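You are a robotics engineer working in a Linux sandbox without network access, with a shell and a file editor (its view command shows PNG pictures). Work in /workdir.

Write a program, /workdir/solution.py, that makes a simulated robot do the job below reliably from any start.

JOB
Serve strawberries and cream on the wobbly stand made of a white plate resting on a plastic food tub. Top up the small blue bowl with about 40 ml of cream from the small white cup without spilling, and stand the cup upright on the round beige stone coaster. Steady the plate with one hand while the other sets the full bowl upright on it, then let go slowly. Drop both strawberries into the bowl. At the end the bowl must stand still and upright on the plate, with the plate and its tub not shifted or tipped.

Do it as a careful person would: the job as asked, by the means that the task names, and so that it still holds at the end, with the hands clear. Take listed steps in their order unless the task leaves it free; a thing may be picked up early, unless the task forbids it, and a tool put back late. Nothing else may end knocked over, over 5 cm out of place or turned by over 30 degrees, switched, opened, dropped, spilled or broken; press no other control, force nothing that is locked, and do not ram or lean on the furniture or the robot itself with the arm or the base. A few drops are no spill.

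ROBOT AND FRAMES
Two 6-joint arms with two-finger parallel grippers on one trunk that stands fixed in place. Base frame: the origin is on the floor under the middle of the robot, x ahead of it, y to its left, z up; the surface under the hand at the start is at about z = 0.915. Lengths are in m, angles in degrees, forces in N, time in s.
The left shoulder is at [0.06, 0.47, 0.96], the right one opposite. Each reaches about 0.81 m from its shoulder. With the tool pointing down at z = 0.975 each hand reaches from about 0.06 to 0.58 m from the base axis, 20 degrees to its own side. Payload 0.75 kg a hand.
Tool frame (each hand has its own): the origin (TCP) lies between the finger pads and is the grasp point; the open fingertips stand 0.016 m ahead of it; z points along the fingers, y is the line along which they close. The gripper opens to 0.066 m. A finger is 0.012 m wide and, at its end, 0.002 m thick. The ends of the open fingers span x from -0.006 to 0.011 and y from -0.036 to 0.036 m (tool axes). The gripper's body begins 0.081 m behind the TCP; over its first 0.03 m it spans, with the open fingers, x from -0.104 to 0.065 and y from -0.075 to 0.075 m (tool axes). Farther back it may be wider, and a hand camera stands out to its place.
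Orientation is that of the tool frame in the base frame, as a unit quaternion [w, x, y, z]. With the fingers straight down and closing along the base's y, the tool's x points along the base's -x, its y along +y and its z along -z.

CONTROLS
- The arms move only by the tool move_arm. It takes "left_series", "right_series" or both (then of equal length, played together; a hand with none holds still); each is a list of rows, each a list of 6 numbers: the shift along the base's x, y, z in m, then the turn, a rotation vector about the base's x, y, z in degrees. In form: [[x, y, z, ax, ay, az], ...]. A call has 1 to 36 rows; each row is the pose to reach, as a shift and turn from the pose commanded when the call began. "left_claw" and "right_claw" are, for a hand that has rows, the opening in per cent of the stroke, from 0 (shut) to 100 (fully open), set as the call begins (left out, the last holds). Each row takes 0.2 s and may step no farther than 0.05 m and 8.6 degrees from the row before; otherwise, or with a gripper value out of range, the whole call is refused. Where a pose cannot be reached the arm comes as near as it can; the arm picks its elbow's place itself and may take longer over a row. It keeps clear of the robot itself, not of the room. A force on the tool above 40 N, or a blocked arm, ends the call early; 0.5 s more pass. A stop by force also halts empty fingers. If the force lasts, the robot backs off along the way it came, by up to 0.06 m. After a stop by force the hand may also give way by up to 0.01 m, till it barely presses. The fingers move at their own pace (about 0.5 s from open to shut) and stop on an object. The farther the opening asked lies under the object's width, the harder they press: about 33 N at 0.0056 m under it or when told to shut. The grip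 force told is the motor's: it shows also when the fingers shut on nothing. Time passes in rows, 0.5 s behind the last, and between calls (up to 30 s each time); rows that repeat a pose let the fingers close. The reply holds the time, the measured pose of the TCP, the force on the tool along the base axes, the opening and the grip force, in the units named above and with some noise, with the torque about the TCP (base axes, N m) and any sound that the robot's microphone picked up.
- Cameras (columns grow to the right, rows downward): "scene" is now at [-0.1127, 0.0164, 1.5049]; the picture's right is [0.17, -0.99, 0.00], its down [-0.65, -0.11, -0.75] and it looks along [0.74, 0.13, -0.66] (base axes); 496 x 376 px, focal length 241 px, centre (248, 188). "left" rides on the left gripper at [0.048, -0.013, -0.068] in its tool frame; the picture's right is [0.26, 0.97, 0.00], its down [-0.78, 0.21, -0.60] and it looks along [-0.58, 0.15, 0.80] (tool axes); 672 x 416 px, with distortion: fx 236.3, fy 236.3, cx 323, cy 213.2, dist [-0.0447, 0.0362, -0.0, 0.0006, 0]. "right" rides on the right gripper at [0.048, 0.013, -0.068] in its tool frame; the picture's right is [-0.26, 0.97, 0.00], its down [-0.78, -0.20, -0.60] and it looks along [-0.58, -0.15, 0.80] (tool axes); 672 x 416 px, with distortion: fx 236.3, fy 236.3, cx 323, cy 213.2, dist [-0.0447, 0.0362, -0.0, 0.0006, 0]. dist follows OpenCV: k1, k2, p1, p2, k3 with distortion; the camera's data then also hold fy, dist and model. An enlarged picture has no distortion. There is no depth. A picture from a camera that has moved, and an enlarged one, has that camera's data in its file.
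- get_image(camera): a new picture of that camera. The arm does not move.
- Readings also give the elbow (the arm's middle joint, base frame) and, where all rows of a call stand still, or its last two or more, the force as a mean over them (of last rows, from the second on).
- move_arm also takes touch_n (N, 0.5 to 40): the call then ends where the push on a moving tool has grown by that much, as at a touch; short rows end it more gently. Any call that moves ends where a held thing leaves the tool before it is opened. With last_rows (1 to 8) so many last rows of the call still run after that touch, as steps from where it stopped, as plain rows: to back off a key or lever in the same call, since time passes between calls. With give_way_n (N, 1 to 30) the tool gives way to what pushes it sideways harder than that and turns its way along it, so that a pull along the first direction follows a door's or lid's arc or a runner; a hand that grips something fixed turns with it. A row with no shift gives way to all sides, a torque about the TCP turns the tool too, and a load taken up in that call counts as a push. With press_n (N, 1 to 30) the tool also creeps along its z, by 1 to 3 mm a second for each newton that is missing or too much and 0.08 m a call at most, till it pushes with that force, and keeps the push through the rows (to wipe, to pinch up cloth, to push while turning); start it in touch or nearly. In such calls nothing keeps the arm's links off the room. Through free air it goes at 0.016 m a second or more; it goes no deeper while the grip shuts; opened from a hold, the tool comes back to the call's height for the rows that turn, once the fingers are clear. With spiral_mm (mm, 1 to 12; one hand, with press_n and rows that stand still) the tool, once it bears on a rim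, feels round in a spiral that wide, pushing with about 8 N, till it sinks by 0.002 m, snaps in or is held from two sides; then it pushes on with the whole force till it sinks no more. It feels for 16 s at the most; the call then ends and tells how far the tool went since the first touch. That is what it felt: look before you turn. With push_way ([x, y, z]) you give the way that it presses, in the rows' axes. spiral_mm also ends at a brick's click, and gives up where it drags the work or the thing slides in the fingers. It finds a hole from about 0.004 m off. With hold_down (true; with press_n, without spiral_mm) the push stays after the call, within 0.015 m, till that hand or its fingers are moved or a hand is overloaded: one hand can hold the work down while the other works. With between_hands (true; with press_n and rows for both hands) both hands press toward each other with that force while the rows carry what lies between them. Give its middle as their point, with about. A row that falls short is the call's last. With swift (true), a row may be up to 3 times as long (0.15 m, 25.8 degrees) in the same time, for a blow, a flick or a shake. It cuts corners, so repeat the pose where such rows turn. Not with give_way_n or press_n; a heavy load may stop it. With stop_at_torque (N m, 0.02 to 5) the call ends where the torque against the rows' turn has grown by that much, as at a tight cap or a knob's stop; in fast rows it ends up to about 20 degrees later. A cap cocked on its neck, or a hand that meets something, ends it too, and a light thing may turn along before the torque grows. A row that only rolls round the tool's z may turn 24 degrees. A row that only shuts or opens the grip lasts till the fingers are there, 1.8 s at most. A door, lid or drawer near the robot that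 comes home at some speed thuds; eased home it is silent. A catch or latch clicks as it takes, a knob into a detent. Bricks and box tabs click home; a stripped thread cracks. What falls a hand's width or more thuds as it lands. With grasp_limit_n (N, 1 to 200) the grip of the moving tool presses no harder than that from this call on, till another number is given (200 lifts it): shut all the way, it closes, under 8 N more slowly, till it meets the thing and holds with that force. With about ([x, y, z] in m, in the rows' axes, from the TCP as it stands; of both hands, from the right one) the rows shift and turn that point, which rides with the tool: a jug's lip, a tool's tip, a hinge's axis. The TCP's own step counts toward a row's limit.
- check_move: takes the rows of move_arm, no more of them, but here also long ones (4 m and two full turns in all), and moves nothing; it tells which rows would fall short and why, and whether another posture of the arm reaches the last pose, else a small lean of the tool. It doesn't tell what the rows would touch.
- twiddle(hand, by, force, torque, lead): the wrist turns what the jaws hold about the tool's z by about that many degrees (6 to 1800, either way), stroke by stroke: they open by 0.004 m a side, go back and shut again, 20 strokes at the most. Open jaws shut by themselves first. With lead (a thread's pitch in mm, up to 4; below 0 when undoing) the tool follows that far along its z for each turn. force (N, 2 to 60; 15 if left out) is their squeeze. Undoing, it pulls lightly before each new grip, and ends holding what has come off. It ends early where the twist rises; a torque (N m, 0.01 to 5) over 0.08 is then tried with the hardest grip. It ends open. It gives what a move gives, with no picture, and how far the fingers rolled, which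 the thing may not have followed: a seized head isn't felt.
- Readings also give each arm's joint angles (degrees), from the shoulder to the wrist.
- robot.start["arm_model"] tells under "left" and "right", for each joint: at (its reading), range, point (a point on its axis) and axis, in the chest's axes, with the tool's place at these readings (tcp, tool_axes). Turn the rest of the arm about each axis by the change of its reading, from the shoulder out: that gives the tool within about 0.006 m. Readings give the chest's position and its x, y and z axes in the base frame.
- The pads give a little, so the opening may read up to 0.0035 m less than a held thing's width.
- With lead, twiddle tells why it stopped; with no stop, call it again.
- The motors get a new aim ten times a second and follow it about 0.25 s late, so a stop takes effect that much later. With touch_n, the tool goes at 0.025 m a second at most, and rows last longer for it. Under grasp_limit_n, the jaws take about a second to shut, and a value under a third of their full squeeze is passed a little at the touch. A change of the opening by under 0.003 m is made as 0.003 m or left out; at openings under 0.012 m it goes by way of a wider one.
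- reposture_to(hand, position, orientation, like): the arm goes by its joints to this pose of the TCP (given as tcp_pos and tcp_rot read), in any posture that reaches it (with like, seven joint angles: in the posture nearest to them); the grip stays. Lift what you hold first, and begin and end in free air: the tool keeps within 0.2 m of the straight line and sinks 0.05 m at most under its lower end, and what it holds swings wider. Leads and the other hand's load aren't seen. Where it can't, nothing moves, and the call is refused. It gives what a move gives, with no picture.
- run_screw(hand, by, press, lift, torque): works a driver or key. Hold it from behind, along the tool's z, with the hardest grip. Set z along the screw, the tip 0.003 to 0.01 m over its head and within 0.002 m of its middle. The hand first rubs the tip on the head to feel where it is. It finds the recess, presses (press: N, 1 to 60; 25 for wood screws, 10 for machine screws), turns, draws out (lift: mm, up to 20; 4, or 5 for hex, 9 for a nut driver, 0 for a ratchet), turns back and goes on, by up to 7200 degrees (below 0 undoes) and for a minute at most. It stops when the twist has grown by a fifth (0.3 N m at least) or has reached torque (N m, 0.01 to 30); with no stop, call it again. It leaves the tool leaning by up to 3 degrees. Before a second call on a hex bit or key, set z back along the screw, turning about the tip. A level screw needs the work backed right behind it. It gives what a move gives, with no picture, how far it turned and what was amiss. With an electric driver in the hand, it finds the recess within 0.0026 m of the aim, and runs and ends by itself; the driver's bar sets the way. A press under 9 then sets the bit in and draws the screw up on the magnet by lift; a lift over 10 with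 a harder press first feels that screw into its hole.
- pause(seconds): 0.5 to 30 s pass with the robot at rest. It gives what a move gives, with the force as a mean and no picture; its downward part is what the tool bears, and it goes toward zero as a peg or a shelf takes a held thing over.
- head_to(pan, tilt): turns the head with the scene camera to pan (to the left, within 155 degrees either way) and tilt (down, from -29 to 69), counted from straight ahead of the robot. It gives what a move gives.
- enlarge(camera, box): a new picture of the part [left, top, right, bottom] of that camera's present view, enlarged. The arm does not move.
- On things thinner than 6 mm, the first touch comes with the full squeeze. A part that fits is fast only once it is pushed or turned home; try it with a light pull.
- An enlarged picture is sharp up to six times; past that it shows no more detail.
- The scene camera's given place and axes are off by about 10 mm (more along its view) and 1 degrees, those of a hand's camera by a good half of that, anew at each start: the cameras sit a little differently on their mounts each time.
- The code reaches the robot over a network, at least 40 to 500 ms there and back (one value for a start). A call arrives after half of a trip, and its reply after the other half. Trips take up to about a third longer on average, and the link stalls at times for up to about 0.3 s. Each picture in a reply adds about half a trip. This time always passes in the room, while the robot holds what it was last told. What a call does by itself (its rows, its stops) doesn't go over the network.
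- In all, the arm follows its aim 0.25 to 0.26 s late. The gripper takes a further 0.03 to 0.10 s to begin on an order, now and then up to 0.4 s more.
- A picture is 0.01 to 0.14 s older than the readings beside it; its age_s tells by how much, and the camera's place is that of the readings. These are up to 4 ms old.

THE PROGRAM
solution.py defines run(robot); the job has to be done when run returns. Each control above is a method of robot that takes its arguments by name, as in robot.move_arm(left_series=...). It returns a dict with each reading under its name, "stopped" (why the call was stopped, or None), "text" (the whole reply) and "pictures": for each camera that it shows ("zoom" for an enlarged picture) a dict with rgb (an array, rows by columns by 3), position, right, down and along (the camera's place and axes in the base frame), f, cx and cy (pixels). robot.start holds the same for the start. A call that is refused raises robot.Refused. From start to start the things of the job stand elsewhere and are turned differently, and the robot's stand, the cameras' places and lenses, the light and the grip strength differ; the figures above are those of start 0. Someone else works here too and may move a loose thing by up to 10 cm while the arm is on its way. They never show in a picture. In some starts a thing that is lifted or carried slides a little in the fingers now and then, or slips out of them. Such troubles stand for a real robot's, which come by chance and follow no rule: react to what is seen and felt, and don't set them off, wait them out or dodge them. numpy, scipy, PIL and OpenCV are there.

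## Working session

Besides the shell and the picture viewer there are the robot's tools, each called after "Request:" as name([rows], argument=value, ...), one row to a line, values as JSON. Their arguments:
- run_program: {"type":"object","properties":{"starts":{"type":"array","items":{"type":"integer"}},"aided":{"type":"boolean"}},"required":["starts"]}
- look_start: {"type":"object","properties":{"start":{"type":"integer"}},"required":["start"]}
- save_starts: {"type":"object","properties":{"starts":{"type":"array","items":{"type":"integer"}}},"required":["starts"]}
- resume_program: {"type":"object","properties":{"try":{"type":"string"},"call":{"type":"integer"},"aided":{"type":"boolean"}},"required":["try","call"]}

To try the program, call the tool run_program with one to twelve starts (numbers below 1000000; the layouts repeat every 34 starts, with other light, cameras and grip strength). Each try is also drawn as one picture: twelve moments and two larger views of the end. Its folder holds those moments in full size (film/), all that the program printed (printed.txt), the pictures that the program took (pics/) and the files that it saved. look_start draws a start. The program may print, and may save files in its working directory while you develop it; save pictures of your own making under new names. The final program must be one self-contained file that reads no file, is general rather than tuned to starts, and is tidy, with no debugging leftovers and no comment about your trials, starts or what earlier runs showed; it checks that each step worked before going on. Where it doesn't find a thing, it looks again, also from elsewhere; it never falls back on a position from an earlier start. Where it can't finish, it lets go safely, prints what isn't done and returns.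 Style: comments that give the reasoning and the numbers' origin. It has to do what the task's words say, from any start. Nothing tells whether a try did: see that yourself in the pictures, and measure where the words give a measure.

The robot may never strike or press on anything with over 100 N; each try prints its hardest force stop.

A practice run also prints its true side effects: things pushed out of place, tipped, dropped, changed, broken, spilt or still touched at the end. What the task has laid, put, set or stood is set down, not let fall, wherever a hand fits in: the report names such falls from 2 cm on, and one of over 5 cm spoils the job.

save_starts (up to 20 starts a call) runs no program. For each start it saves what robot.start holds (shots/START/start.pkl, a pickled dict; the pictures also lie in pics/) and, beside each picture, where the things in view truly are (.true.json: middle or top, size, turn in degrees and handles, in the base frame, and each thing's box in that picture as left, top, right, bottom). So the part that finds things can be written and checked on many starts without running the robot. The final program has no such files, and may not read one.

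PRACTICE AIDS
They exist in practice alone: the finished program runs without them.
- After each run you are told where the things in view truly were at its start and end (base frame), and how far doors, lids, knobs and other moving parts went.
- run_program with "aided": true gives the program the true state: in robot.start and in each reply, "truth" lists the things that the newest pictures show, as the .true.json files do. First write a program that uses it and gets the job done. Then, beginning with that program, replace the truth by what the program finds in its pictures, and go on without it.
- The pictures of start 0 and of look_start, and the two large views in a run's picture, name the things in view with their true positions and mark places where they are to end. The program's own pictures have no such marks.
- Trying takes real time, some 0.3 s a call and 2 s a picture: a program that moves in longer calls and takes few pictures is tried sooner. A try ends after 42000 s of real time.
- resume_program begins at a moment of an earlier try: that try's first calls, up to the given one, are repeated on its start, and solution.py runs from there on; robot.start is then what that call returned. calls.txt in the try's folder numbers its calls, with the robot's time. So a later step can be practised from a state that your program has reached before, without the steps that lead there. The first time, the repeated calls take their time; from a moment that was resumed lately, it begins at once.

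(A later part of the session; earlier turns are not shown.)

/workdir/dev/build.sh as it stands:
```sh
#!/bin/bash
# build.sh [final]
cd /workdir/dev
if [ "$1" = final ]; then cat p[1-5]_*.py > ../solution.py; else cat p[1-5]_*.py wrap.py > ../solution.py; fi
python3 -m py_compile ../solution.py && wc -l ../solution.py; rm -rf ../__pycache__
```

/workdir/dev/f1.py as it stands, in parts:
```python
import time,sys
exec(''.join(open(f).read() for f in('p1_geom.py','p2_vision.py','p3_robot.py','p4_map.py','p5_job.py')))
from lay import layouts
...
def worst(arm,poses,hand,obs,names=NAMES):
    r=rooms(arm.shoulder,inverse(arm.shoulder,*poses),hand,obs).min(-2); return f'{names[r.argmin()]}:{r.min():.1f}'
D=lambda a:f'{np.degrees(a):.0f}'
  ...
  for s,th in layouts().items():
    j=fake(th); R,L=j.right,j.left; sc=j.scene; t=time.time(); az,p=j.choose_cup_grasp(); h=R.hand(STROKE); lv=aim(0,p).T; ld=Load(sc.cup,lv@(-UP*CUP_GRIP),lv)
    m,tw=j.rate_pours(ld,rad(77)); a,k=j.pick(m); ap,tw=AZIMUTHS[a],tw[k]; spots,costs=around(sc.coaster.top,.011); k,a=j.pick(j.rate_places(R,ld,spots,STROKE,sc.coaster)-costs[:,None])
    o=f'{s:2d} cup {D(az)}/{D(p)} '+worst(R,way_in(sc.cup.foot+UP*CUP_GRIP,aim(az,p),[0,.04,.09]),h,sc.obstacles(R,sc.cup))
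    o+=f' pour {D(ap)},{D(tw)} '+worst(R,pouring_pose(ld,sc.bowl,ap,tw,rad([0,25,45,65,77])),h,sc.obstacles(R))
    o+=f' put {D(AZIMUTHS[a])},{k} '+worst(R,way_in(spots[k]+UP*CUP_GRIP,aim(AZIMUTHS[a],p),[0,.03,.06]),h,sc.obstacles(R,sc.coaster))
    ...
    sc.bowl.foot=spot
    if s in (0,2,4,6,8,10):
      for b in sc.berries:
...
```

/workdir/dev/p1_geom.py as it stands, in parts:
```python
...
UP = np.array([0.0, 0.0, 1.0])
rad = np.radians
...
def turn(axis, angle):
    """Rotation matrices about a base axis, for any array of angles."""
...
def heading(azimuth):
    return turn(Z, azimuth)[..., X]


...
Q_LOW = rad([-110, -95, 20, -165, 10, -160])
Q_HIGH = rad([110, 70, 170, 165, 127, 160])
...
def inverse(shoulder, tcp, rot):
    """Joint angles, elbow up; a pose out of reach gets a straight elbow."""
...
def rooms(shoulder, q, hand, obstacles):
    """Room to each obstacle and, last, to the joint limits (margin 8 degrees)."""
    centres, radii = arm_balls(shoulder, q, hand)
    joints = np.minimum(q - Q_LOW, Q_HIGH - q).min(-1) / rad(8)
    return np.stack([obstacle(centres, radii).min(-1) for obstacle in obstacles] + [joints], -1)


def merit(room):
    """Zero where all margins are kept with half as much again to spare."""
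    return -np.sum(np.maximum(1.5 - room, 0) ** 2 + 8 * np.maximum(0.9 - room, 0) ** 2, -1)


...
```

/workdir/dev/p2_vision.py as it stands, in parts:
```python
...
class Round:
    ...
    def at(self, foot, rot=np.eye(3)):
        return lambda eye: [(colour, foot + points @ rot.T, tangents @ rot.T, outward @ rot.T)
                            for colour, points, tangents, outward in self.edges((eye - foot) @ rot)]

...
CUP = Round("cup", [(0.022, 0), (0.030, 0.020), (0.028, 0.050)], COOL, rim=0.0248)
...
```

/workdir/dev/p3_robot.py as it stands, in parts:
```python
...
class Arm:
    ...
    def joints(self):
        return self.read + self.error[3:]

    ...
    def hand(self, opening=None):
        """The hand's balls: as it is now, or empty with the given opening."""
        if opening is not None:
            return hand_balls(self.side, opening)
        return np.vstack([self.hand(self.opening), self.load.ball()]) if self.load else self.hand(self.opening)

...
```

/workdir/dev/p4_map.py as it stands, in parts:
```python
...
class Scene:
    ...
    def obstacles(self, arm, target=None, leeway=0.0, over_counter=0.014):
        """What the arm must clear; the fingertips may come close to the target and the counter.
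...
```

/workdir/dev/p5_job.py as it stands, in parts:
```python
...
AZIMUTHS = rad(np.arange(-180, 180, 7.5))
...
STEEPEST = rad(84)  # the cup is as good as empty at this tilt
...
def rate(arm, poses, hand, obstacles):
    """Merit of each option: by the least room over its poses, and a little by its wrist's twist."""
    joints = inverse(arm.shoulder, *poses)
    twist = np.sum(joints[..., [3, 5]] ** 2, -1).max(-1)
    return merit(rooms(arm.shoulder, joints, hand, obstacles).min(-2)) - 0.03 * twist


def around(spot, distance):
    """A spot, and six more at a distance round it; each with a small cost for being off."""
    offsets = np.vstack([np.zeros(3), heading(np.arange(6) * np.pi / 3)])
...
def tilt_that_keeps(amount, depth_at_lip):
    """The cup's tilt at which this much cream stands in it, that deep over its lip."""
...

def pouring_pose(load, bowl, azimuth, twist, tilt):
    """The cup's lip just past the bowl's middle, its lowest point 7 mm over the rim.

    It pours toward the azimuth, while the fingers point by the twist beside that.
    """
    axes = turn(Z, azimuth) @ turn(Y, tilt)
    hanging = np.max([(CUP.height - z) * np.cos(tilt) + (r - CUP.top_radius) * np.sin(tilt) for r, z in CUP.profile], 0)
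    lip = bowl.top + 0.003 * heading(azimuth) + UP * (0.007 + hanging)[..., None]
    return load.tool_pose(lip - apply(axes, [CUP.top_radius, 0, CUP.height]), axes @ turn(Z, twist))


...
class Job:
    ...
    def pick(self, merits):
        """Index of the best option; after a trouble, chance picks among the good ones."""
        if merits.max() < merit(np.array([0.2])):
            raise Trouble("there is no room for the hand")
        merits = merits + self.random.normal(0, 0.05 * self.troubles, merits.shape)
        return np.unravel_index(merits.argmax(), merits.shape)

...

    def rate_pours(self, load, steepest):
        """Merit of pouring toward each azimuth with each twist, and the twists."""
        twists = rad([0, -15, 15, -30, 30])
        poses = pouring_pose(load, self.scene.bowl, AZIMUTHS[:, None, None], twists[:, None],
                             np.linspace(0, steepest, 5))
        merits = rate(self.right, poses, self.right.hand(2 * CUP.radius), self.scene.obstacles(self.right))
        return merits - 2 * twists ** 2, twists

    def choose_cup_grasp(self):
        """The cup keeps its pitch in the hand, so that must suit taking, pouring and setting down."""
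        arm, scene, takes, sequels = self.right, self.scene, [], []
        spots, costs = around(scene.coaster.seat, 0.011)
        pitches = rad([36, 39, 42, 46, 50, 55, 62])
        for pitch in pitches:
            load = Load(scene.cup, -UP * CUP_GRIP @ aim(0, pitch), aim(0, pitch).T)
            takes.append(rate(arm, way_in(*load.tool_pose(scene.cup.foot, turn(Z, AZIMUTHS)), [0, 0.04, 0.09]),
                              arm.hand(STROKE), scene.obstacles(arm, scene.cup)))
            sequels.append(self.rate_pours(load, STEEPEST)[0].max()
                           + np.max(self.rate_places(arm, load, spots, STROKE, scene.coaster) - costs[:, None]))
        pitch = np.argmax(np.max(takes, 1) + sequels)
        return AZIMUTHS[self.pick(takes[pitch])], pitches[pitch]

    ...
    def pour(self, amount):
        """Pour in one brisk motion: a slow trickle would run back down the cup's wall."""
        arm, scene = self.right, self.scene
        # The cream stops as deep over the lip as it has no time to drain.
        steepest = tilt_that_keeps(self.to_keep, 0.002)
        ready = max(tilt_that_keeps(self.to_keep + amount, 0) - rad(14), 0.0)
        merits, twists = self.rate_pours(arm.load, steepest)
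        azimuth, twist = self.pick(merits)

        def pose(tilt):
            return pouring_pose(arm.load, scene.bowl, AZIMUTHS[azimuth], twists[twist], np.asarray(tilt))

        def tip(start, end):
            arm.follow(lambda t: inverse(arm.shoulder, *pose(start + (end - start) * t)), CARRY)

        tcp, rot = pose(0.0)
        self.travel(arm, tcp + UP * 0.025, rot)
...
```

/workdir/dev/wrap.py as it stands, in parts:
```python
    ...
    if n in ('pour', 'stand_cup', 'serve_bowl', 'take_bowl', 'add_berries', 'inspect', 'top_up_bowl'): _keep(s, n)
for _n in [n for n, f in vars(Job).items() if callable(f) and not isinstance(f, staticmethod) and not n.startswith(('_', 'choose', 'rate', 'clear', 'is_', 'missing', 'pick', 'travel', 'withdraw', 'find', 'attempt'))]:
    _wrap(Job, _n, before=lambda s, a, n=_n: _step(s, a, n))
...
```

```bash
cd /workdir/dev; python3 - <<'E'
s=open('p5_job.py').read()
s=s.replace('''    joints = inverse(arm.shoulder, *poses)
    twist = np.sum(joints[..., [3, 5]] ** 2, -1).max(-1)
    return merit(rooms(arm.shoulder, joints, hand, obstacles).min(-2)) - 0.03 * twist
''','''    joints = inverse(arm.shoulder, *poses)
    merits = np.full(joints.shape[:-2], -100.0)
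    reached = np.all((joints > Q_LOW) & (joints < Q_HIGH), (-2, -1))
    twist = np.sum(joints[reached][..., [3, 5]] ** 2, -1).max(-1)
    merits[reached] = merit(rooms(arm.shoulder, joints[reached], hand, obstacles).min(-2)) - 0.03 * twist
    return merits
''')
s=s.replace('''def pouring_pose(load, bowl, azimuth, twist, tilt):
    """The cup's lip just past the bowl's middle, its lowest point 7 mm over the rim.

    It pours toward the azimuth, while the fingers point by the twist beside that.
    """
    axes = turn(Z, azimuth) @ turn(Y, tilt)
''','''# The ways to pour: toward an azimuth, with the fingers pointing by a twist beside
# that, and with the lip aside of the bowl's middle, where its mouth is hardly shorter.
POURS = np.stack(np.meshgrid(AZIMUTHS, rad(np.arange(-30, 31, 10)), np.linspace(-0.016, 0.016, 5)), -1).reshape(-1, 3)


def pouring_pose(load, bowl, pour, tilt):
    """The cup's lip just past the bowl's middle, its lowest point 7 mm over the rim."""
    azimuth, twist, aside = np.moveaxis(pour, -1, 0)
    axes = turn(Z, azimuth) @ turn(Y, tilt)
''')
s=s.replace('''    lip = bowl.top + 0.003 * heading(azimuth) + UP * (0.007 + hanging)[..., None]
''','''    lip = bowl.top + 0.003 * heading(azimuth) + axes[..., Y] * aside[..., None] + UP * (0.007 + hanging)[..., None]
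''')
s=s.replace('''        """Merit of pouring toward each azimuth with each twist, and the twists."""
        twists = rad([0, -15, 15, -30, 30])
        poses = pouring_pose(load, self.scene.bowl, AZIMUTHS[:, None, None], twists[:, None],
                             np.linspace(0, steepest, 5))
        merits = rate(self.right, poses, self.right.hand(2 * CUP.radius), self.scene.obstacles(self.right))
        return merits - 2 * twists ** 2, twists
''','''        poses = pouring_pose(load, self.scene.bowl, POURS[:, None], np.linspace(0, steepest, 5))
        merits = rate(self.right, poses, self.right.hand(2 * CUP.radius), self.scene.obstacles(self.right))
        return merits - POURS ** 2 @ [0, 2, 2000]
''')
s=s.replace("sequels.append(self.rate_pours(load, STEEPEST)[0].max()","sequels.append(self.rate_pours(load, self.steepest()).max()")
s=s.replace('''        # The cream stops as deep over the lip as it has no time to drain.
        steepest = tilt_that_keeps(self.to_keep, 0.002)
''','''        steepest = self.steepest()
''')
s=s.replace('''        merits, twists = self.rate_pours(arm.load, steepest)
        azimuth, twist = self.pick(merits)
''','''        way = POURS[self.pick(self.rate_pours(arm.load, steepest))]
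''')
s=s.replace("return pouring_pose(arm.load, scene.bowl, AZIMUTHS[azimuth], twists[twist], np.asarray(tilt))","return pouring_pose(arm.load, scene.bowl, way, np.asarray(tilt))")
s=s.replace('''    def rate_pours(self, load, steepest):
''','''    def steepest(self):
        """The tilt to pour at. In the time given, the cream drains till it stands 3 mm over the lip."""
        return tilt_that_keeps(self.to_keep, 0.003)

    def rate_pours(self, load, steepest):
''')
open('p5_job.py','w').write(s)
s=open('f1.py').read()
s=s.replace("R,L=j.right,j.left;","R,L=j.right,j.left; j.to_keep=13e-6;").replace("m,tw=j.rate_pours(ld,rad(77)); a,k=j.pick(m); ap,tw=AZIMUTHS[a],tw[k];","w=POURS[j.pick(j.rate_pours(ld,j.steepest()))];")
s=s.replace("{D(ap)},{D(tw)} '+worst(R,pouring_pose(ld,sc.bowl,ap,tw,rad([0,25,45,65,77]))","{D(w[0])},{D(w[1])},{w[2]*1000:.0f} '+worst(R,pouring_pose(ld,sc.bowl,w,rad(np.linspace(0,74,20)))")
s=s.replace("if s in (0,2,4,6,8,10):","if s in (6,8,10):")
open('f1.py','w').write(s)
s=open('wrap.py').read()
s=s.replace("'missing', ","'missing', 'steepest', ")
open('wrap.py','w').write(s)
E
python3 f1.py
```

```text
0 ['37', '53', '63', '68', '74', '82']
0.001 ['39', '55', '65', '70', '76', '84']
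0.002 ['41', '57', '67', '72', '78', '84']
0.003 ['43', '59', '69', '74', '81', '84']
 0 cup -53/39 bowl:0.9 pour 7,-10,16 tv:0.6 put 22,0 tv:1.3 | plate -120/11 counter:1.7 | bowl 7 -12/69 s-1 tv:1.5 put 68 joints:2.1 2.4s
 2 cup -60/42 tv:0.9 pour 7,0,0 tv:1.3 put 7,1 plate:1.1 | plate -120/11 counter:1.7 | bowl 45 32/59 s-1 bowl:1.5 put 60 arm:2.3 2.1s
 3 cup -53/42 cup:1.2 pour -7,0,0 tv:1.0 put -7,6 plate:0.9 | plate -120/11 counter:1.7 | bowl 53 40/59 s-1 bowl:1.5 put 60 arm:2.3 1.7s
 4 cup -60/42 tvfoot:1.1 pour -22,0,8 tv:0.9 put 22,0 plate:1.5 | plate -97/11 joints:1.5 | bowl 30 10/69 s-1 bowl:2.0 put 45 joints:1.5 1.7s
 5 cup -45/42 cup:1.2 pour 53,-30,16 tv:0.5 put 0,1 plate:0.9 | plate -97/11 joints:1.5 | bowl 30 10/69 s-1 bowl:2.0 put 45 joints:1.5 1.0s
 6 cup -45/55 cup:1.2 pour -30,0,0 joints:1.6 put 15,0 plate:1.8 | plate -68/11 joints:1.4 | bowl 7 20/59 s1 bowl:1.5 put 22 arm:3.0 | b -45/70 b:1.9 | b -38/70 b:1.9 drop -60/8 [-6.  10.4 30.1] [-54.  57.  26. -22.  16.  22.] joints:0.7 3.0s
 7 cup -38/46 cup:1.2 pour 38,-10,0 tv:1.3 put 22,0 plate:1.6 | plate -97/11 joints:1.5 | bowl 38 18/69 s-1 bowl:2.0 put 45 joints:1.5 2.8s
 8 cup -68/46 tv:1.0 pour -7,0,0 tv:1.4 put 0,1 plate:1.3 | plate -112/11 counter:1.7 | bowl 45 8/77 s-1 plate:1.6 put 53 arm:2.1 | b -45/70 b:1.9 | b -30/70 b:1.9 drop -60/50 [0. 0. 2.] [-57.  39.  42.  -2.  60.   3.] bowl:1.9 2.9s
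 9 cup -68/46 cup:1.2 pour 38,0,0 joints:1.4 put 22,0 plate:1.6 | plate -97/11 joints:1.5 | bowl 38 18/69 s-1 bowl:2.0 put 45 joints:1.5 2.9s
10 cup -45/42 cup:1.2 pour 22,0,0 joints:1.5 put 22,0 plate:1.5 | plate -112/11 counter:1.7 | bowl 30 43/59 s1 bowl:1.5 put 38 arm:2.7 | b -38/70 b:1.9 | b -23/70 b:1.9 drop -53/50 [0. 0. 2.] [-52.  35.  49.  -1.  57.   1.] bowl:1.9 2.7s
11 cup -45/46 cup:1.2 pour -7,0,0 joints:1.5 put 22,0 plate:1.6 | plate -97/11 joints:1.5 | bowl 15 28/59 s1 bowl:1.5 put 30 arm:2.8 2.4s
12 cup -53/42 cup:1.2 pour 7,10,0 plate:1.1 put 22,0 bowl:1.1 | plate -120/11 counter:1.7 | bowl 60 47/59 s-1 bowl:1.5 put 60 arm:2.3 1.7s
13 cup -53/46 cup:1.2 pour 38,-10,0 tv:1.5 put 22,0 cup:1.6 | plate -97/11 joints:1.5 | bowl 38 18/69 s-1 bowl:2.0 put 45 joints:1.5 3.3s
14 cup -38/42 cup:1.2 pour 0,-20,8 tv:0.9 put 22,0 joints:1.2 | plate -120/11 counter:1.7 | bowl 15 -22/77 s-1 tv:1.5 put 75 joints:2.0 3.3s
15 cup -45/42 cup:1.2 pour 45,0,0 joints:1.5 put 22,0 tv:1.3 | plate -120/11 counter:1.7 | bowl 60 47/59 s-1 bowl:1.5 put 60 arm:2.3 3.3s
16 cup -38/50 cup:1.2 pour 98,0,0 tv:1.4 put 15,0 plate:1.4 | plate -120/11 counter:1.7 | bowl 68 55/59 s-1 bowl:1.5 put 60 arm:2.3 2.9s
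17 cup -53/50 cup:1.2 pour -38,0,0 tv:0.8 put 30,0 bowl:1.3 | plate -97/11 joints:1.5 | bowl 38 25/59 s-1 bowl:1.5 put 45 arm:1.9 1.3s
18 cup -45/46 cup:1.2 pour 7,-10,0 tv:1.2 put 22,0 joints:1.5 | plate -112/11 counter:1.7 | bowl 38 1/77 s-1 bowl:2.3 put 53 arm:2.1 3.1s
19 cup -45/39 cup:1.2 pour 30,0,0 joints:1.4 put 22,0 tv:1.3 | plate -120/11 counter:1.7 | bowl 60 47/59 s-1 bowl:1.5 put 60 arm:2.3 2.7s
22 cup -53/46 cup:1.2 pour -7,0,0 joints:1.5 put 22,0 plate:1.6 | plate -97/11 joints:1.5 | bowl 45 25/69 s-1 bowl:2.0 put 45 joints:1.5 3.0s
23 cup -53/46 cup:1.2 pour -7,-10,8 tv:0.9 put 22,0 joints:1.5 | plate -112/11 counter:1.7 | bowl 38 1/77 s-1 tv:1.6 put 53 arm:2.1 3.7s
25 cup -60/39 tv:0.8 pour 60,0,0 joints:1.5 put 7,6 plate:1.0 | plate -112/11 counter:1.7 | bowl 38 50/59 s1 bowl:1.5 put 38 arm:2.7 3.8s
26 cup -30/42 cup:1.2 pour 15,0,8 tv:1.3 put 22,0 plate:1.5 | plate -112/11 counter:1.7 | bowl 45 25/69 s-1 bowl:2.0 put 53 joints:1.8 3.2s
28 cup -30/46 cup:1.2 pour 38,0,0 joints:1.5 put 22,0 plate:1.6 | plate -97/11 joints:1.5 | bowl 38 18/69 s-1 bowl:2.0 put 45 joints:1.5 2.9s
29 cup -53/42 tv:1.0 pour 0,0,0 joints:1.3 put 0,1 plate:0.9 | plate -120/11 counter:1.7 | bowl 53 40/59 s-1 bowl:1.5 put 60 arm:2.3 1.9s
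30 cup -68/36 tv:0.5 pour 0,-10,16 tv:0.8 put 15,6 plate:1.4 | plate -120/11 counter:1.7 | bowl 15 -5/69 s-1 tv:1.5 put 68 joints:2.1 2.2s
31 cup -30/46 cup:1.2 pour 38,-10,0 tv:1.3 put 15,0 plate:1.1 | plate -120/11 counter:1.7 | bowl 60 40/69 s-1 bowl:2.0 put 68 joints:2.1 2.4s
32 cup -53/39 tv:1.1 pour 15,0,0 joints:1.5 put 22,0 tv:1.3 | plate -120/11 counter:1.7 | bowl 60 47/59 s-1 bowl:1.5 put 60 arm:2.3 2.1s
33 cup -68/42 tv:0.3 pour 15,10,0 bowl:1.6 put 22,1 bowl:0.9 | plate -120/11 counter:1.7 | bowl 53 40/59 s-1 plate:1.5 put 60 arm:2.3 2.3s
34 cup -53/39 bowl:0.9 pour 7,-10,16 tv:0.6 put 22,0 tv:1.3 | plate -120/11 counter:1.7 | bowl 7 -12/69 s-1 tv:1.5 put 68 joints:2.1 2.3s
35 cup -53/39 tv:0.9 pour 68,0,0 joints:2.0 put 22,0 tv:1.3 | plate -120/11 counter:1.7 | bowl 68 55/59 s-1 bowl:1.5 put 60 arm:2.3 2.9s
```

```bash
cd /workdir/dev; ./build.sh
```

```text
1876 ../solution.py
```

Request:
run_program(starts=[10,6,0], aided=true)

```text
start 10: the program ran to its end; ended at 437 s after 220 calls; force stops 0; side effects: none; picture: runs/015_start10/film.png
truly, at the start (base frame, m): toothpick cup middle [0.67, -0.317, 0.94], turned 10.0 degrees; meal bowl middle [0.378, -0.173, 0.945], turned 13.0 degrees; sandstone coaster middle [0.62, -0.17, 0.918], turned 90.0 degrees; side plate middle [0.46, -0.04, 0.988], turned 90.0 degrees; hulled strawberry middle [0.42, 0.32, 0.933], turned 90.0 degrees; hulled strawberry middle [0.45, 0.2, 0.933], turned 90.0 degrees; television plug middle [0.355, -0.724, 0.994], turned -180.0 degrees; television middle [0.46, -0.635, 1.093], turned 90.0 degrees; bread roll middle [0.498, 0.53, 0.962]; television cord middle [0.386, -0.592, 0.933]; coupon book middle [0.505, 0.565, 0.937], turned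 74.0 degrees; crossword book middle [0.5, 0.535, 0.921], turned 78.0 degrees; soda maker middle [0.522, -1.04, 1.12], turned 90.0 degrees
truly, at the end (base frame, m): toothpick cup middle [0.622, -0.17, 0.947], turned 78.0 degrees; meal bowl middle [0.461, -0.039, 1.013], turned 21.0 degrees; sandstone coaster middle [0.62, -0.17, 0.918], turned 90.0 degrees; side plate middle [0.46, -0.039, 0.988], turned 90.0 degrees; hulled strawberry middle [0.455, -0.055, 1.016], turned 59.0 degrees; hulled strawberry middle [0.455, -0.023, 1.017], turned 40.0 degrees; television middle [0.46, -0.635, 1.093], turned 90.0 degrees; television cord middle [0.386, -0.592, 0.933]; television plug middle [0.355, -0.724, 0.994], turned -180.0 degrees; bread roll middle [0.498, 0.53, 0.962]; coupon book middle [0.505, 0.565, 0.937], turned 74.0 degrees; crossword book middle [0.5, 0.535, 0.921], turned 78.0 degrees
truly, parts that move: television power button slides from 0 (shut) to 2 (open) mm: -0 at the start, -0 to -0 on the way, -0 at the end; island linen top drawer slides from 0 (shut) to 400 (open) mm: 0 at the start, 0 to 0 on the way, 0 at the end; remote power button slides from 0 (shut) to 2 (open) mm: -0 at the start, -0 to -0 on the way, -0 at the end; island pan drawer slides from 0 (shut) to 400 (open) mm: 0 at the start, 0 to 0 on the way, 0 at the end
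Poured 40 ml of cream.
The strawberries and cream are served.

start 6: the program ran to its end; ended at 134 s after 116 calls; force stops 0; side effects: none; picture: runs/015_start6/film.png
truly, at the start (base frame, m): toothpick cup middle [0.604, -0.42, 0.94], turned 16.0 degrees; meal bowl middle [0.451, -0.335, 0.945], turned -102.0 degrees; sandstone coaster middle [0.67, -0.32, 0.918], turned 90.0 degrees; side plate middle [0.51, -0.19, 0.988], turned 90.0 degrees; hulled strawberry middle [0.47, 0.17, 0.933], turned 90.0 degrees; hulled strawberry middle [0.5, 0.05, 0.933], turned 90.0 degrees; bread roll middle [0.548, 0.38, 0.962]; coupon book middle [0.555, 0.415, 0.937], turned 74.0 degrees; crossword book middle [0.55, 0.385, 0.921], turned 78.0 degrees; food tub middle [0.51, -0.19, 0.945], turned 90.0 degrees
truly, at the end (base frame, m): toothpick cup middle [0.673, -0.32, 0.947], turned 79.0 degrees; meal bowl middle [0.451, -0.335, 0.945], turned -102.0 degrees; sandstone coaster middle [0.67, -0.32, 0.918], turned 90.0 degrees; side plate middle [0.51, -0.19, 0.988], turned 90.0 degrees; hulled strawberry middle [0.47, 0.17, 0.933], turned 90.0 degrees; hulled strawberry middle [0.5, 0.05, 0.933], turned 90.0 degrees; television power button middle [0.51, -0.494, 1.005], slid to -0.0 (shut 0.0, open 0.002); television cord middle [0.436, -0.741, 0.933]; television middle [0.51, -0.785, 1.093], turned 90.0 degrees; bread roll middle [0.548, 0.38, 0.962]; coupon book middle [0.555, 0.415, 0.937], turned 74.0 degrees; television plug middle [0.405, -0.873, 0.994], turned -180.0 degrees; crossword book middle [0.55, 0.385, 0.921], turned 78.0 degrees
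truly, parts that move: television power button slides from 0 (shut) to 2 (open) mm: -0 at the start, -0 to -0 on the way, -0 at the end; island linen top drawer slides from 0 (shut) to 400 (open) mm: 0 at the start, 0 to 0 on the way, 0 at the end
Poured 40 ml of cream.
Trouble: there is no room for the hand.
Trouble: there is no room for the hand.
Trouble: there is no room for the hand.
Trouble: there is no room for the hand.
Trouble: there is no room for the hand.
Trouble: there is no room for the hand.
Not done: setting the bowl on the plate, dropping the strawberries in, checking the result.

start 0: the program ran to its end; ended at 321 s after 190 calls; force stops 6, the hardest at 40 N; side effects: none; picture: runs/015_start0/film.png
truly, at the start (base frame, m): toothpick cup middle [0.597, -0.238, 0.94], turned 39.0 degrees; meal bowl middle [0.44, -0.226, 0.945], turned -167.0 degrees; sandstone coaster middle [0.57, -0.12, 0.918], turned 90.0 degrees; side plate middle [0.41, 0.01, 0.988], turned 90.0 degrees; hulled strawberry middle [0.37, 0.37, 0.933], turned 90.0 degrees; hulled strawberry middle [0.4, 0.25, 0.933], turned 90.0 degrees; television power button middle [0.41, -0.294, 1.005], slid to -0.0 (shut 0.0, open 0.002); food tub middle [0.41, 0.01, 0.945], turned 90.0 degrees; wrapped straw middle [0.57, 0.19, 0.918], turned 82.0 degrees
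truly, at the end (base frame, m): toothpick cup middle [0.573, -0.12, 0.947], turned 85.0 degrees; meal bowl middle [0.409, -0.15, 0.945], turned -130.0 degrees; sandstone coaster middle [0.57, -0.12, 0.918], turned 90.0 degrees; side plate middle [0.411, 0.011, 0.988], turned 90.0 degrees; hulled strawberry middle [0.37, 0.37, 0.933], turned 90.0 degrees; hulled strawberry middle [0.4, 0.25, 0.933], turned 90.0 degrees; television middle [0.41, -0.585, 1.093], turned 90.0 degrees; television plug middle [0.305, -0.673, 0.994], turned -180.0 degrees; television cord middle [0.336, -0.541, 0.933]; bread roll middle [0.448, 0.58, 0.962]; television power button middle [0.41, -0.294, 1.005], slid to -0.0 (shut 0.0, open 0.002); crossword book middle [0.45, 0.585, 0.921], turned 78.0 degrees; coupon book middle [0.455, 0.615, 0.937], turned 74.0 degrees
truly, parts that move: television power button slides from 0 (shut) to 2 (open) mm: -0 at the start, -0 to -0 on the way, -0 at the end; island linen top drawer slides from 0 (shut) to 400 (open) mm: 0 at the start, 0 to 0 on the way, 0 at the end; island pan drawer slides from 0 (shut) to 400 (open) mm: 0 at the start, 0 to 0 on the way, 0 at the end
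Poured 41 ml of cream.
Trouble: the right arm stopped: stopped in row 3 (right hand): the force on the tool passed its limit at 40 N (the readings are from after the stop); the commanded pose is now the measured one.
Trouble: the right arm stopped: stopped in row 5 (right hand): the force on the tool passed its limit at 40 N (the readings are from after the stop); the commanded pose is now the measured one.
Trouble: the right arm stopped: stopped in row 4 (right hand): the force on the tool passed its limit at 40 N (the readings are from after the stop); the commanded pose is now the measured one.
Trouble: the right arm stopped: stopped in row 5 (right hand): the force on the tool passed its limit at 40 N (the readings are from after the stop); the commanded pose is now the measured one.
Trouble: the right arm stopped: stopped in row 5 (right hand): the force on the tool passed its limit at 40 N (the readings are from after the stop); the commanded pose is now the measured one.
Trouble: the right arm stopped: stopped in row 6 (right hand): the force on the tool passed its limit at 40 N (the readings are from after the stop); the commanded pose is now the measured one.
Not done: setting the bowl on the plate, dropping the strawberries in, checking the result.
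```

View /workdir/runs/015_start10/film.png

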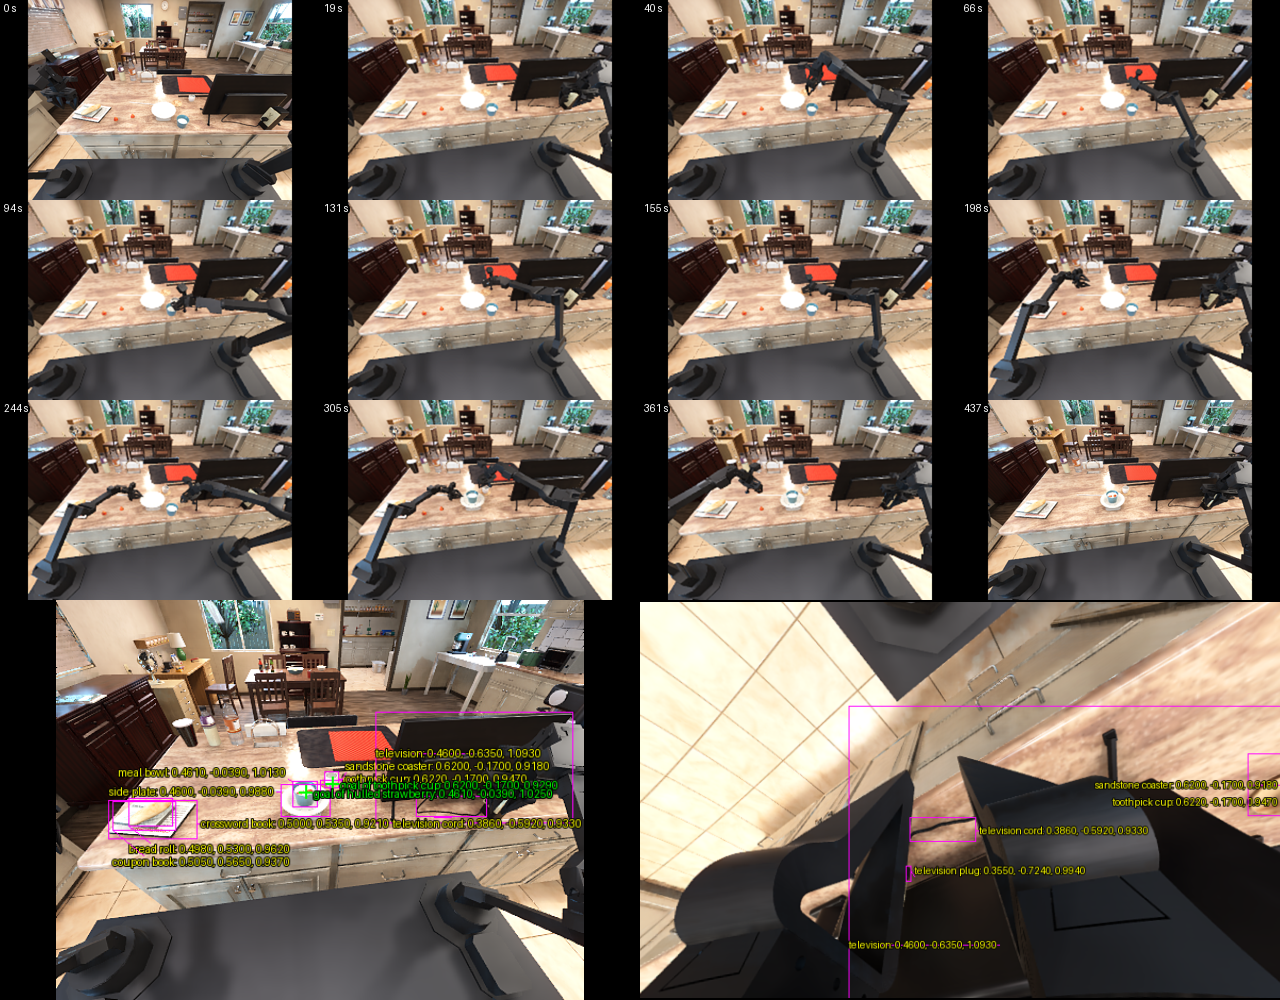

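```bash
cd /workdir; grep -v "    line \|pick merit" runs/015_start10/log.txt | cut -c1-165 | sed -n 1,135p
```

```text
[   0.0 c0] == survey (real 0)
[  13.4 c10]   f001 seek_plate sup 0.97 seen 1.00 score 0.38/0.38 chi 0 d [ 8.7 -4.3 -0.3] [ 0.   0.3 -0.3 -0.3  0. ]
[  13.4 c10]     located plate True [472.7 -40.3 978. ] vs truth [12.7 -0.3]
[  13.4 c12]   f002 seek_coast sup 0.32 seen 1.00 score 0.12/0.04 chi 0 d [14.9  6.   0.2] 
[  13.4 c13]   f003 seek_coast sup 0.90 seen 0.84 score 0.27/0.04 chi 1 d [4.2 8.6 1.8] 
[  13.4 c13]     located coaster True [ 636.2 -171.4  915. ] vs truth [16.2 -1.4]
[  13.4 c15]   f004 seek_bowl sup 0.93 seen 1.00 score 0.35/0.05 chi 0 d [-8.5 -1.6 -0.1] 
[  13.4 c15]     located bowl True [ 391.5 -173.6  915. ] vs truth [13.5 -0.6]
[  13.4 c17]   f005 seek_cup sup 0.82 seen 1.00 score 0.28/0.10 chi 3 d [-18.9   5.1   3.2] 
[  13.4 c17]     located cup True [ 685.1 -318.9  915. ] vs truth [15.1 -1.9]
[  13.4 c19]   f006 seek_straw sup 0.94 seen 1.00 score 0.36/0.36 chi 0 d [ 6.  -0.7 -0.7] 
[  13.4 c19]     located strawberry True [438.  323.3 915. ] vs truth [18.   3.3]
[  13.4 c21]   f007 seek_straw sup 0.89 seen 1.00 score 0.34/0.14 chi 0 d [12.1  6.1 -0.9] 
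[  13.4 c21]     located strawberry True [468.1 202.1 915. ] vs truth [18.1  2.1]
[  13.4 c23]   f008 find_television sup 0.76 seen 1.00 score 0.28/0.00 chi 0 d [3.9 2.3 0. ] 
[  13.4 c23]     tv [  -6.8 -305.5] head [-0.1 -3.2 -3.4] [ 0.4  0.2 -0.2]
[  13.4 c23] == top_up_bowl (real 76)
[  13.4 c23] == read_level bowl  (real 76)
[  13.4 c24]   f009 cream_in_bowl sup 0.93 seen 1.00 score 0.34/0.34 chi 0 d [-0.2  0.1  0.1] 
[  13.4 c24]     LEVEL bowl 27.04
[  13.4 c24] == read_level cup  (real 78)
[  13.4 c25]   f010 cream_in_cup sup 0.82 seen 1.00 score 0.29/0.28 chi 3 d [-0.2  0.1  3.3] 
[  13.4 c25]     LEVEL cup 31.29
[  13.4 c25] == take_cup (real 80)
[  13.4 c25] == introduce right (real 80)
[  13.4 c25] == overlook right plate (real 80)
[  27.3 c26]     grip r 0.0660 -> 0.0659 0.1 tcp [ 197.1 -521.4 1146.3]
[  34.1 c27]     travel r to [ 351.2 -143.3 1149.2] [53. 80.] q [ 48.  12.  57.   1. 100.  -4.] miss [ 0.2  0.1 -0. ] learnt [[-0.0, -0.1], [0.0, -0.1]]
[  34.1 c28]   f011 calibrate sup 1.00 seen 1.00 score 0.39/0.08 chi 4 d [ 3.   6.9 -8.8] [-0.2 -0.   0.2]
[  34.1 c29]   f012 review_plate sup 0.97 seen 1.00 score 0.37/0.37 chi 0 d [-0.   0.  -0.1] 
[  34.1 c30]   f013 review_bowl sup 0.93 seen 1.00 score 0.35/0.35 chi 0 d [-0.8  0.3  0.8] 
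[  34.1 c31]   f014 sight_plate sup 0.98 seen 0.89 score 0.33/0.06 chi 2 d [ 7.5 -4.8  0.9] [-0.5 -0.1 -0.1  4.  -0.5  2.7]
[  34.1 c31]     r error [ 7.5 -4.8  0.9] [-0.5 -0.1 -0.1  4.  -0.5  2.7] tcp [ 352.1 -140.3 1153. ] [71. 78.]
[  34.1 c31] == approach right cup     (real 115)
[  40.4 c32]     grip r 0.0660 -> 0.0659 0.1 tcp [ 352.6 -139.6 1153.1]
[  48.3 c33]     travel r to [ 635.6 -269.4 1004.6] [-45.  39.] q [ 34.  46.  43. -50.  82.  83.] miss [1.4 2.2 0.7] learnt [[-0.1, 0.5], [-0.1, 0.1]]
[  48.3 c34]   f015 review_coast sup 0.89 seen 0.84 score 0.26/0.26 chi 1 d [0.2 0.  1.4] 
[  48.3 c35]   f016 review_cup sup 0.00 seen 0.05 score 0.00/0.00 chi 0 d [0. 0. 0.] 
[  48.3 c37]   f017 sight_cup sup 0.83 seen 1.00 score 0.29/0.13 chi 1 d [ 6.5 -6.2  0.4] [-0.4  0.1  0.1  0.7  0.4 -3.6]
[  48.3 c37]     r error [ 14.  -11.    1.3] [-0.9 -0.  -0.   4.7 -0.2 -0.9] tcp [ 643.9 -277.7 1002. ] [-45.  40.]
[  55.0 c39]   f018 sight_cup sup 0.74 seen 1.00 score 0.25/0.24 chi 0 d [ 0.1  0.1 -0. ] [ 0. -0. -0. -0.  0. -0.]
[  55.0 c39]     r error [ 14.1 -10.9   1.2] [-0.9 -0.  -0.   4.7 -0.1 -0.9] tcp [ 654.7 -287.8  982.5] [-45.  39.]
[  61.7 c43]   f019 sight_cup sup 0.78 seen 1.00 score 0.25/0.16 chi 1 d [ 0.8 -0.3 -0.1] [-0.1  0.  -0.   0.3  0.   0.1]
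[  61.7 c43]     r error [ 14.9 -11.2   1.1] [-1.  -0.  -0.1  5.1 -0.1 -0.9] tcp [ 669.7 -304.3  963.7] [-45.  39.]
[  67.3 c47]   f020 sight_cup sup 0.74 seen 1.00 score 0.23/0.21 chi 2 d [-0.  -0.1  0.1] [-0.  -0.1 -0.1  0.4  0.   0.4]
[  67.3 c47]     r error [ 14.9 -11.3   1.2] [-1.1 -0.1 -0.1  5.5 -0.1 -0.4] tcp [ 669.8 -303.2  969.1] [-45.  39.]
[  74.7 c50]       truth toothpick cup [ 671. -315.  940.] tilt 0
[  74.7 c50]     grip r 0.0000 -> 0.0566 32.6 tcp [ 685.6 -318.6  947.6]
[  74.7 c51]       truth lid [ 675. -635. 1001.] tilt 0
[  74.7 c51]   f021 check_load sup 0.98 seen 0.66 score 0.24/0.18 chi 1 d [-1.  -1.3  0.4] [ 0.3 -1.2 -0.7]
[  74.7 c51]     load 0.0566 [26.7  1.1 19.5] foot [ 686.4 -317.6  915. ] axis [ 0.4 -1.3]
[  78.1 c52]       truth toothpick cup [ 670. -317.  983.] tilt 1
[  79.8 c53]       truth toothpick cup [ 670. -317.  991.] tilt 1
[  79.8 c54]       truth toothpick cup [ 669. -317.  991.] tilt 1
[  79.8 c54]       truth lid [ 570. -590. 1001.] tilt 0
[  79.8 c54]   f022 check_load sup 0.99 seen 0.68 score 0.24/0.23 chi 0 d [ 0.1 -0.1  0.5] [ 0.1  0.8 -0.2]
[  79.8 c54]     load 0.0566 [26.7  1.1 19.5] foot [ 685.5 -319.   966.3] axis [ 0.1 -0. ]
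[  79.8 c54] == pour  (real 258)
[  87.5 c55]       truth toothpick cup [ 520. -216. 1094.] tilt 1
[  87.5 c55]       truth lid [460. -40. 973.] tilt 0
[  87.5 c55]       truth lid [ 570. -590. 1001.] tilt 0
[  93.8 c56]       truth toothpick cup [ 358. -182. 1034.] tilt 2
[  93.8 c56]     travel r to [ 371.  -186.2 1040.1] [30. 38.] q [ 54. -14. 124. -46.  27.  56.] miss [-0.  -0.2  1.4] learnt [[0.1, -0.4], [-0.1, -0.3]]
[  93.8 c57]   f023 review_plate sup 0.98 seen 1.00 score 0.38/0.38 chi 0 d [-0.1  0.   0.1] 
[  93.8 c58]   f024 review_bowl sup 0.96 seen 0.68 score 0.24/0.24 chi 0 d [-0.1  0.2  0.2] 
[  93.8 c59]   f025 check_load sup 0.98 seen 0.66 score 0.23/0.23 chi 0 d [ 0.  -0.   0.1] [-0.   0.2  0.1]
[  93.8 c59]     load 0.0566 [26.7  1.1 19.5] foot [ 369.8 -186.8 1008.4] axis [-0.5  0.4]
[  93.8 c60]   f026 sight_bowl sup 0.98 seen 0.38 score 0.13/0.11 chi 0 d [-0.6  3.4 -0.4] [-0.1  0.2 -0.2 -0.7 -0.2 -1.1]
[  93.8 c60]     r error [14.3 -7.8  0.8] [-1.2  0.1 -0.3  4.8 -0.3 -1.6] tcp [ 371.7 -182.7 1042. ] [29. 37.]
[  98.5 c61]       truth toothpick cup [ 357. -185. 1008.] tilt 1
[ 102.6 c62]       truth toothpick cup [ 351. -190. 1013.] tilt 23
[ 102.6 c63]   f027 check_load sup 0.93 seen 0.66 score 0.23/0.23 chi 0 d [-0.  0.  0.] [-0.  0.  0.]
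[ 102.6 c63]     load 0.0566 [26.7  1.1 19.5] foot [ 356.6 -195.7  989.7] axis [18.8 11.2]
[ 102.6 c64]   f028 sight_bowl sup 0.97 seen 0.53 score 0.16/0.16 chi 0 d [-0.1 -0.2 -0.5] [ 0.   0.1 -0.1  0.1  0.1 -0. ]
[ 102.6 c64]     r error [14.2 -8.   0.3] [-1.1  0.2 -0.4  4.8 -0.2 -1.6] tcp [ 368.2 -189.2 1018.7] [29. 60.]
[ 105.3 c65]       truth toothpick cup [ 350. -188. 1013.] tilt 22
[ 113.1 c66]       truth toothpick cup [ 350. -191. 1014.] tilt 22
[ 117.2 c67]       truth toothpick cup [ 357. -186. 1010.] tilt 0
[ 119.2 c68]       truth toothpick cup [ 356. -185. 1034.] tilt 0
[ 119.2 c68] == stand_aside right bowl  (real 463)
[ 123.0 c69]       truth toothpick cup [ 404. -185. 1094.] tilt 0
[ 123.0 c69]     travel r to [ 420.5 -185.9 1101.1] [30. 38.] q [ 46. -11. 109. -24.  33.  30.] miss [-2.   0.3  0.6] learnt [[0.4, -0.2], [0.1, -0.1]]
[ 123.0 c69] == read_level bowl  (real 477)
[ 123.0 c70]   f029 cream_in_bowl sup 0.95 seen 1.00 score 0.36/0.35 chi 0 d [-0.3  0.2  0.4] 
[ 123.0 c70]     LEVEL bowl 35.91
[ 123.0 c70] == stand_cup (real 479)
[ 123.0 c70] == take_cup (real 479)
[ 123.0 c70] == set_down right coaster    (real 479)
[ 131.1 c71]       truth toothpick cup [ 622. -172. 1007.] tilt 0
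[ 131.1 c71]     travel r to [ 637.3 -171.6 1015.1] [22. 38.] q [ 30.  27.  75. -15.  26.  17.] miss [ 1.  -1.1  0.3] learnt [[0.4, -0.4], [0.1, -0.2]]
[ 131.1 c72]       truth toothpick cup [ 623. -172. 1008.] tilt 0
[ 131.1 c72]   f030 review_coast sup 0.86 seen 0.82 score 0.25/0.25 chi 1 d [0.1 0.  1.8] 
[ 131.1 c73]   f031 check_load sup 1.00 seen 0.66 score 0.23/0.22 chi 0 d [0.  0.  0.2] [-0.1  0.3  0.1]
[ 131.1 c73]     load 0.0566 [26.7  1.1 19.5] foot [ 637.5 -172.5  982.9] axis [-0.5  0.1]
[ 131.1 c74]   f032 sight_coast sup 1.00 seen 0.42 score 0.12/0.12 chi 0 d [-0.3  0.2  0.2] [-0.1 -0.1  0.  -0.   0.1 -0.1]
[ 131.1 c74]     r error [13.8 -7.7  0.5] [-1.2  0.1 -0.4  4.8 -0.  -1.7] tcp [ 638.2 -173.5 1017.3] [22. 37.]
[ 135.7 c75]       truth toothpick cup [ 622. -173.  966.] tilt 1
[ 137.1 c76]       truth toothpick cup [ 623. -170.  969.] tilt 0
[ 138.6 c77]       truth toothpick cup [ 622. -171.  965.] tilt 1
[ 140.0 c78]       truth toothpick cup [ 623. -169.  970.] tilt 0
[ 140.0 c79]   f033 check_load sup 0.98 seen 0.66 score 0.21/0.21 chi 0 d [-0.   0.1  0. ] [-0.   0.1  0. ]
[ 140.0 c79]     load 0.0566 [26.7  1.1 19.5] foot [ 637.4 -170.3  946.5] axis [-0.1 -0. ]
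[ 140.0 c80]       truth toothpick cup [ 623. -169.  971.] tilt 0
[ 140.0 c80]   f034 sight_coast sup 0.98 seen 0.45 score 0.13/0.13 chi 0 d [2.  0.7 0.9] [ 0.1 -0.1  0.  -0.   0.5  0. ]
[ 140.0 c80]     r error [15.8 -7.   1.3] [-1.1 -0.  -0.3  4.8  0.5 -1.6] tcp [ 639.  -169.7  979.9] [22. 38.]
[ 143.1 c81]       truth toothpick cup [ 622. -171.  955.] tilt 0
[ 145.0 c82]       truth toothpick cup [ 622. -170.  950.] tilt 0
[ 146.7 c83]       truth toothpick cup [ 622. -171.  948.] tilt 0
[ 148.2 c84]       truth toothpick cup [ 622. -171.  947.] tilt 0
[ 149.8 c85]       truth toothpick cup [ 622. -170.  947.] tilt 0
[ 153.4 c87]     grip r 0.0602 -> 0.0603 0.1 tcp [ 638.1 -171.   955.9]
[ 155.1 c88]     grip r 0.0642 -> 0.0644 0.0 tcp [ 638.9 -172.   956.7]
[ 156.7 c89]     grip r 0.0660 -> 0.0644 0.0 tcp [ 638.8 -172.   956.6]
[ 156.7 c90]   f035 sight_cup sup 0.83 seen 0.80 score 0.20/0.10 chi 1 d [ 0.5 -0.3 -2.4] [-0.   0.1 -0.1 -0.1 -0.3 -0.2]
[ 156.7 c90]     r error [16.3 -7.3 -1.1] [-1.1  0.1 -0.4  4.7  0.1 -1.8] tcp [ 639.9 -171.6  955.1] [22. 37.]
[ 164.9 c92] == tuck right (real 612)
[ 177.1 c94]     travel r to [ 214.5 -527.6 1142.1] [-21.  90.] q [-20. -36. 106.  -0. 111.  -0.] miss [ 2.6 -2.  -1.4] learnt [[0.1, -0.2], [-0.1, -0.1]]
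[ 177.1 c95]   f036 locate_cup sup 0.96 seen 1.00 score 0.37/0.37 chi 4 d [-1.5  0.1  3.9] 
[ 177.1 c95]     located cup True [ 635.9 -171.3  922. ] vs truth [13.9 -1.3]
[ 177.1 c95] == serve_bowl (real 645)
[ 177.1 c95] == steady_plate (real 645)
[ 177.1 c95] == introduce left (real 645)
[ 177.1 c95] == overlook left plate (real 645)
[ 179.2 c96]     grip l 0.0660 -> 0.0659 0.1 tcp [ 197.   518.7 1143.1]
[ 186.4 c97]     travel l to [ 330.9   90.  1103.9] [-52.  65.] q [-55.   5.  79.   1.  71.  -3.] miss [ 0.2 -0.1  1.2] learnt [[-0.1, 0.3], [-0.1, 0.1]]
[ 186.4 c98]   f037 calibrate sup 1.00 seen 1.00 score 0.39/0.16 chi 3 d [-3.1  2.8 10.3] [ 0.1  0.  -0.1]
[ 186.4 c99]   f038 review_plate sup 0.98 seen 1.00 score 0.38/0.38 chi 0 d [-0.1 -0.   0.1] 
[ 186.4 c100]   f039 review_bowl sup 0.93 seen 1.00 score 0.35/0.35 chi 0 d [-0.2  0.1  0.1] 
[ 186.4 c101]   f040 sight_plate sup 0.86 seen 0.88 score 0.29/0.03 chi 1 d [  0.1 -10.1   0.9] [-0.4  0.1 -0.1  1.6  0.2  2.7]
[ 186.4 c101]     l error [  0.1 -10.1   0.9] [-0.4  0.1 -0.1  1.6  0.2  2.7] tcp [ 332.9   80.4 1105.8] [-49.  65.]
[ 191.2 c102]     grip l 0.0400 -> 0.04 0.2 tcp [ 332.5   79.8 1106.2]
[ 197.7 c103]     travel l to [ 538.2  108.6 1089.7] [-112.   11.] q [-17.  56.  24. -80.  97.  -8.] miss [1.5 3.  1.2] learnt [[0.0, -0.2], [0.3, -0.1]]
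[ 197.7 c104]   f041 review_plate sup 0.97 seen 1.00 score 0.37/0.37 chi 0 d [ 0. -0. -0.] 
[ 197.7 c105]   f042 review_straw sup 0.91 seen 1.00 score 0.35/0.35 chi 0 d [-0.  0. -1.] 
[ 197.7 c106]       truth lid [ 535. -650. 1001.] tilt 0
```

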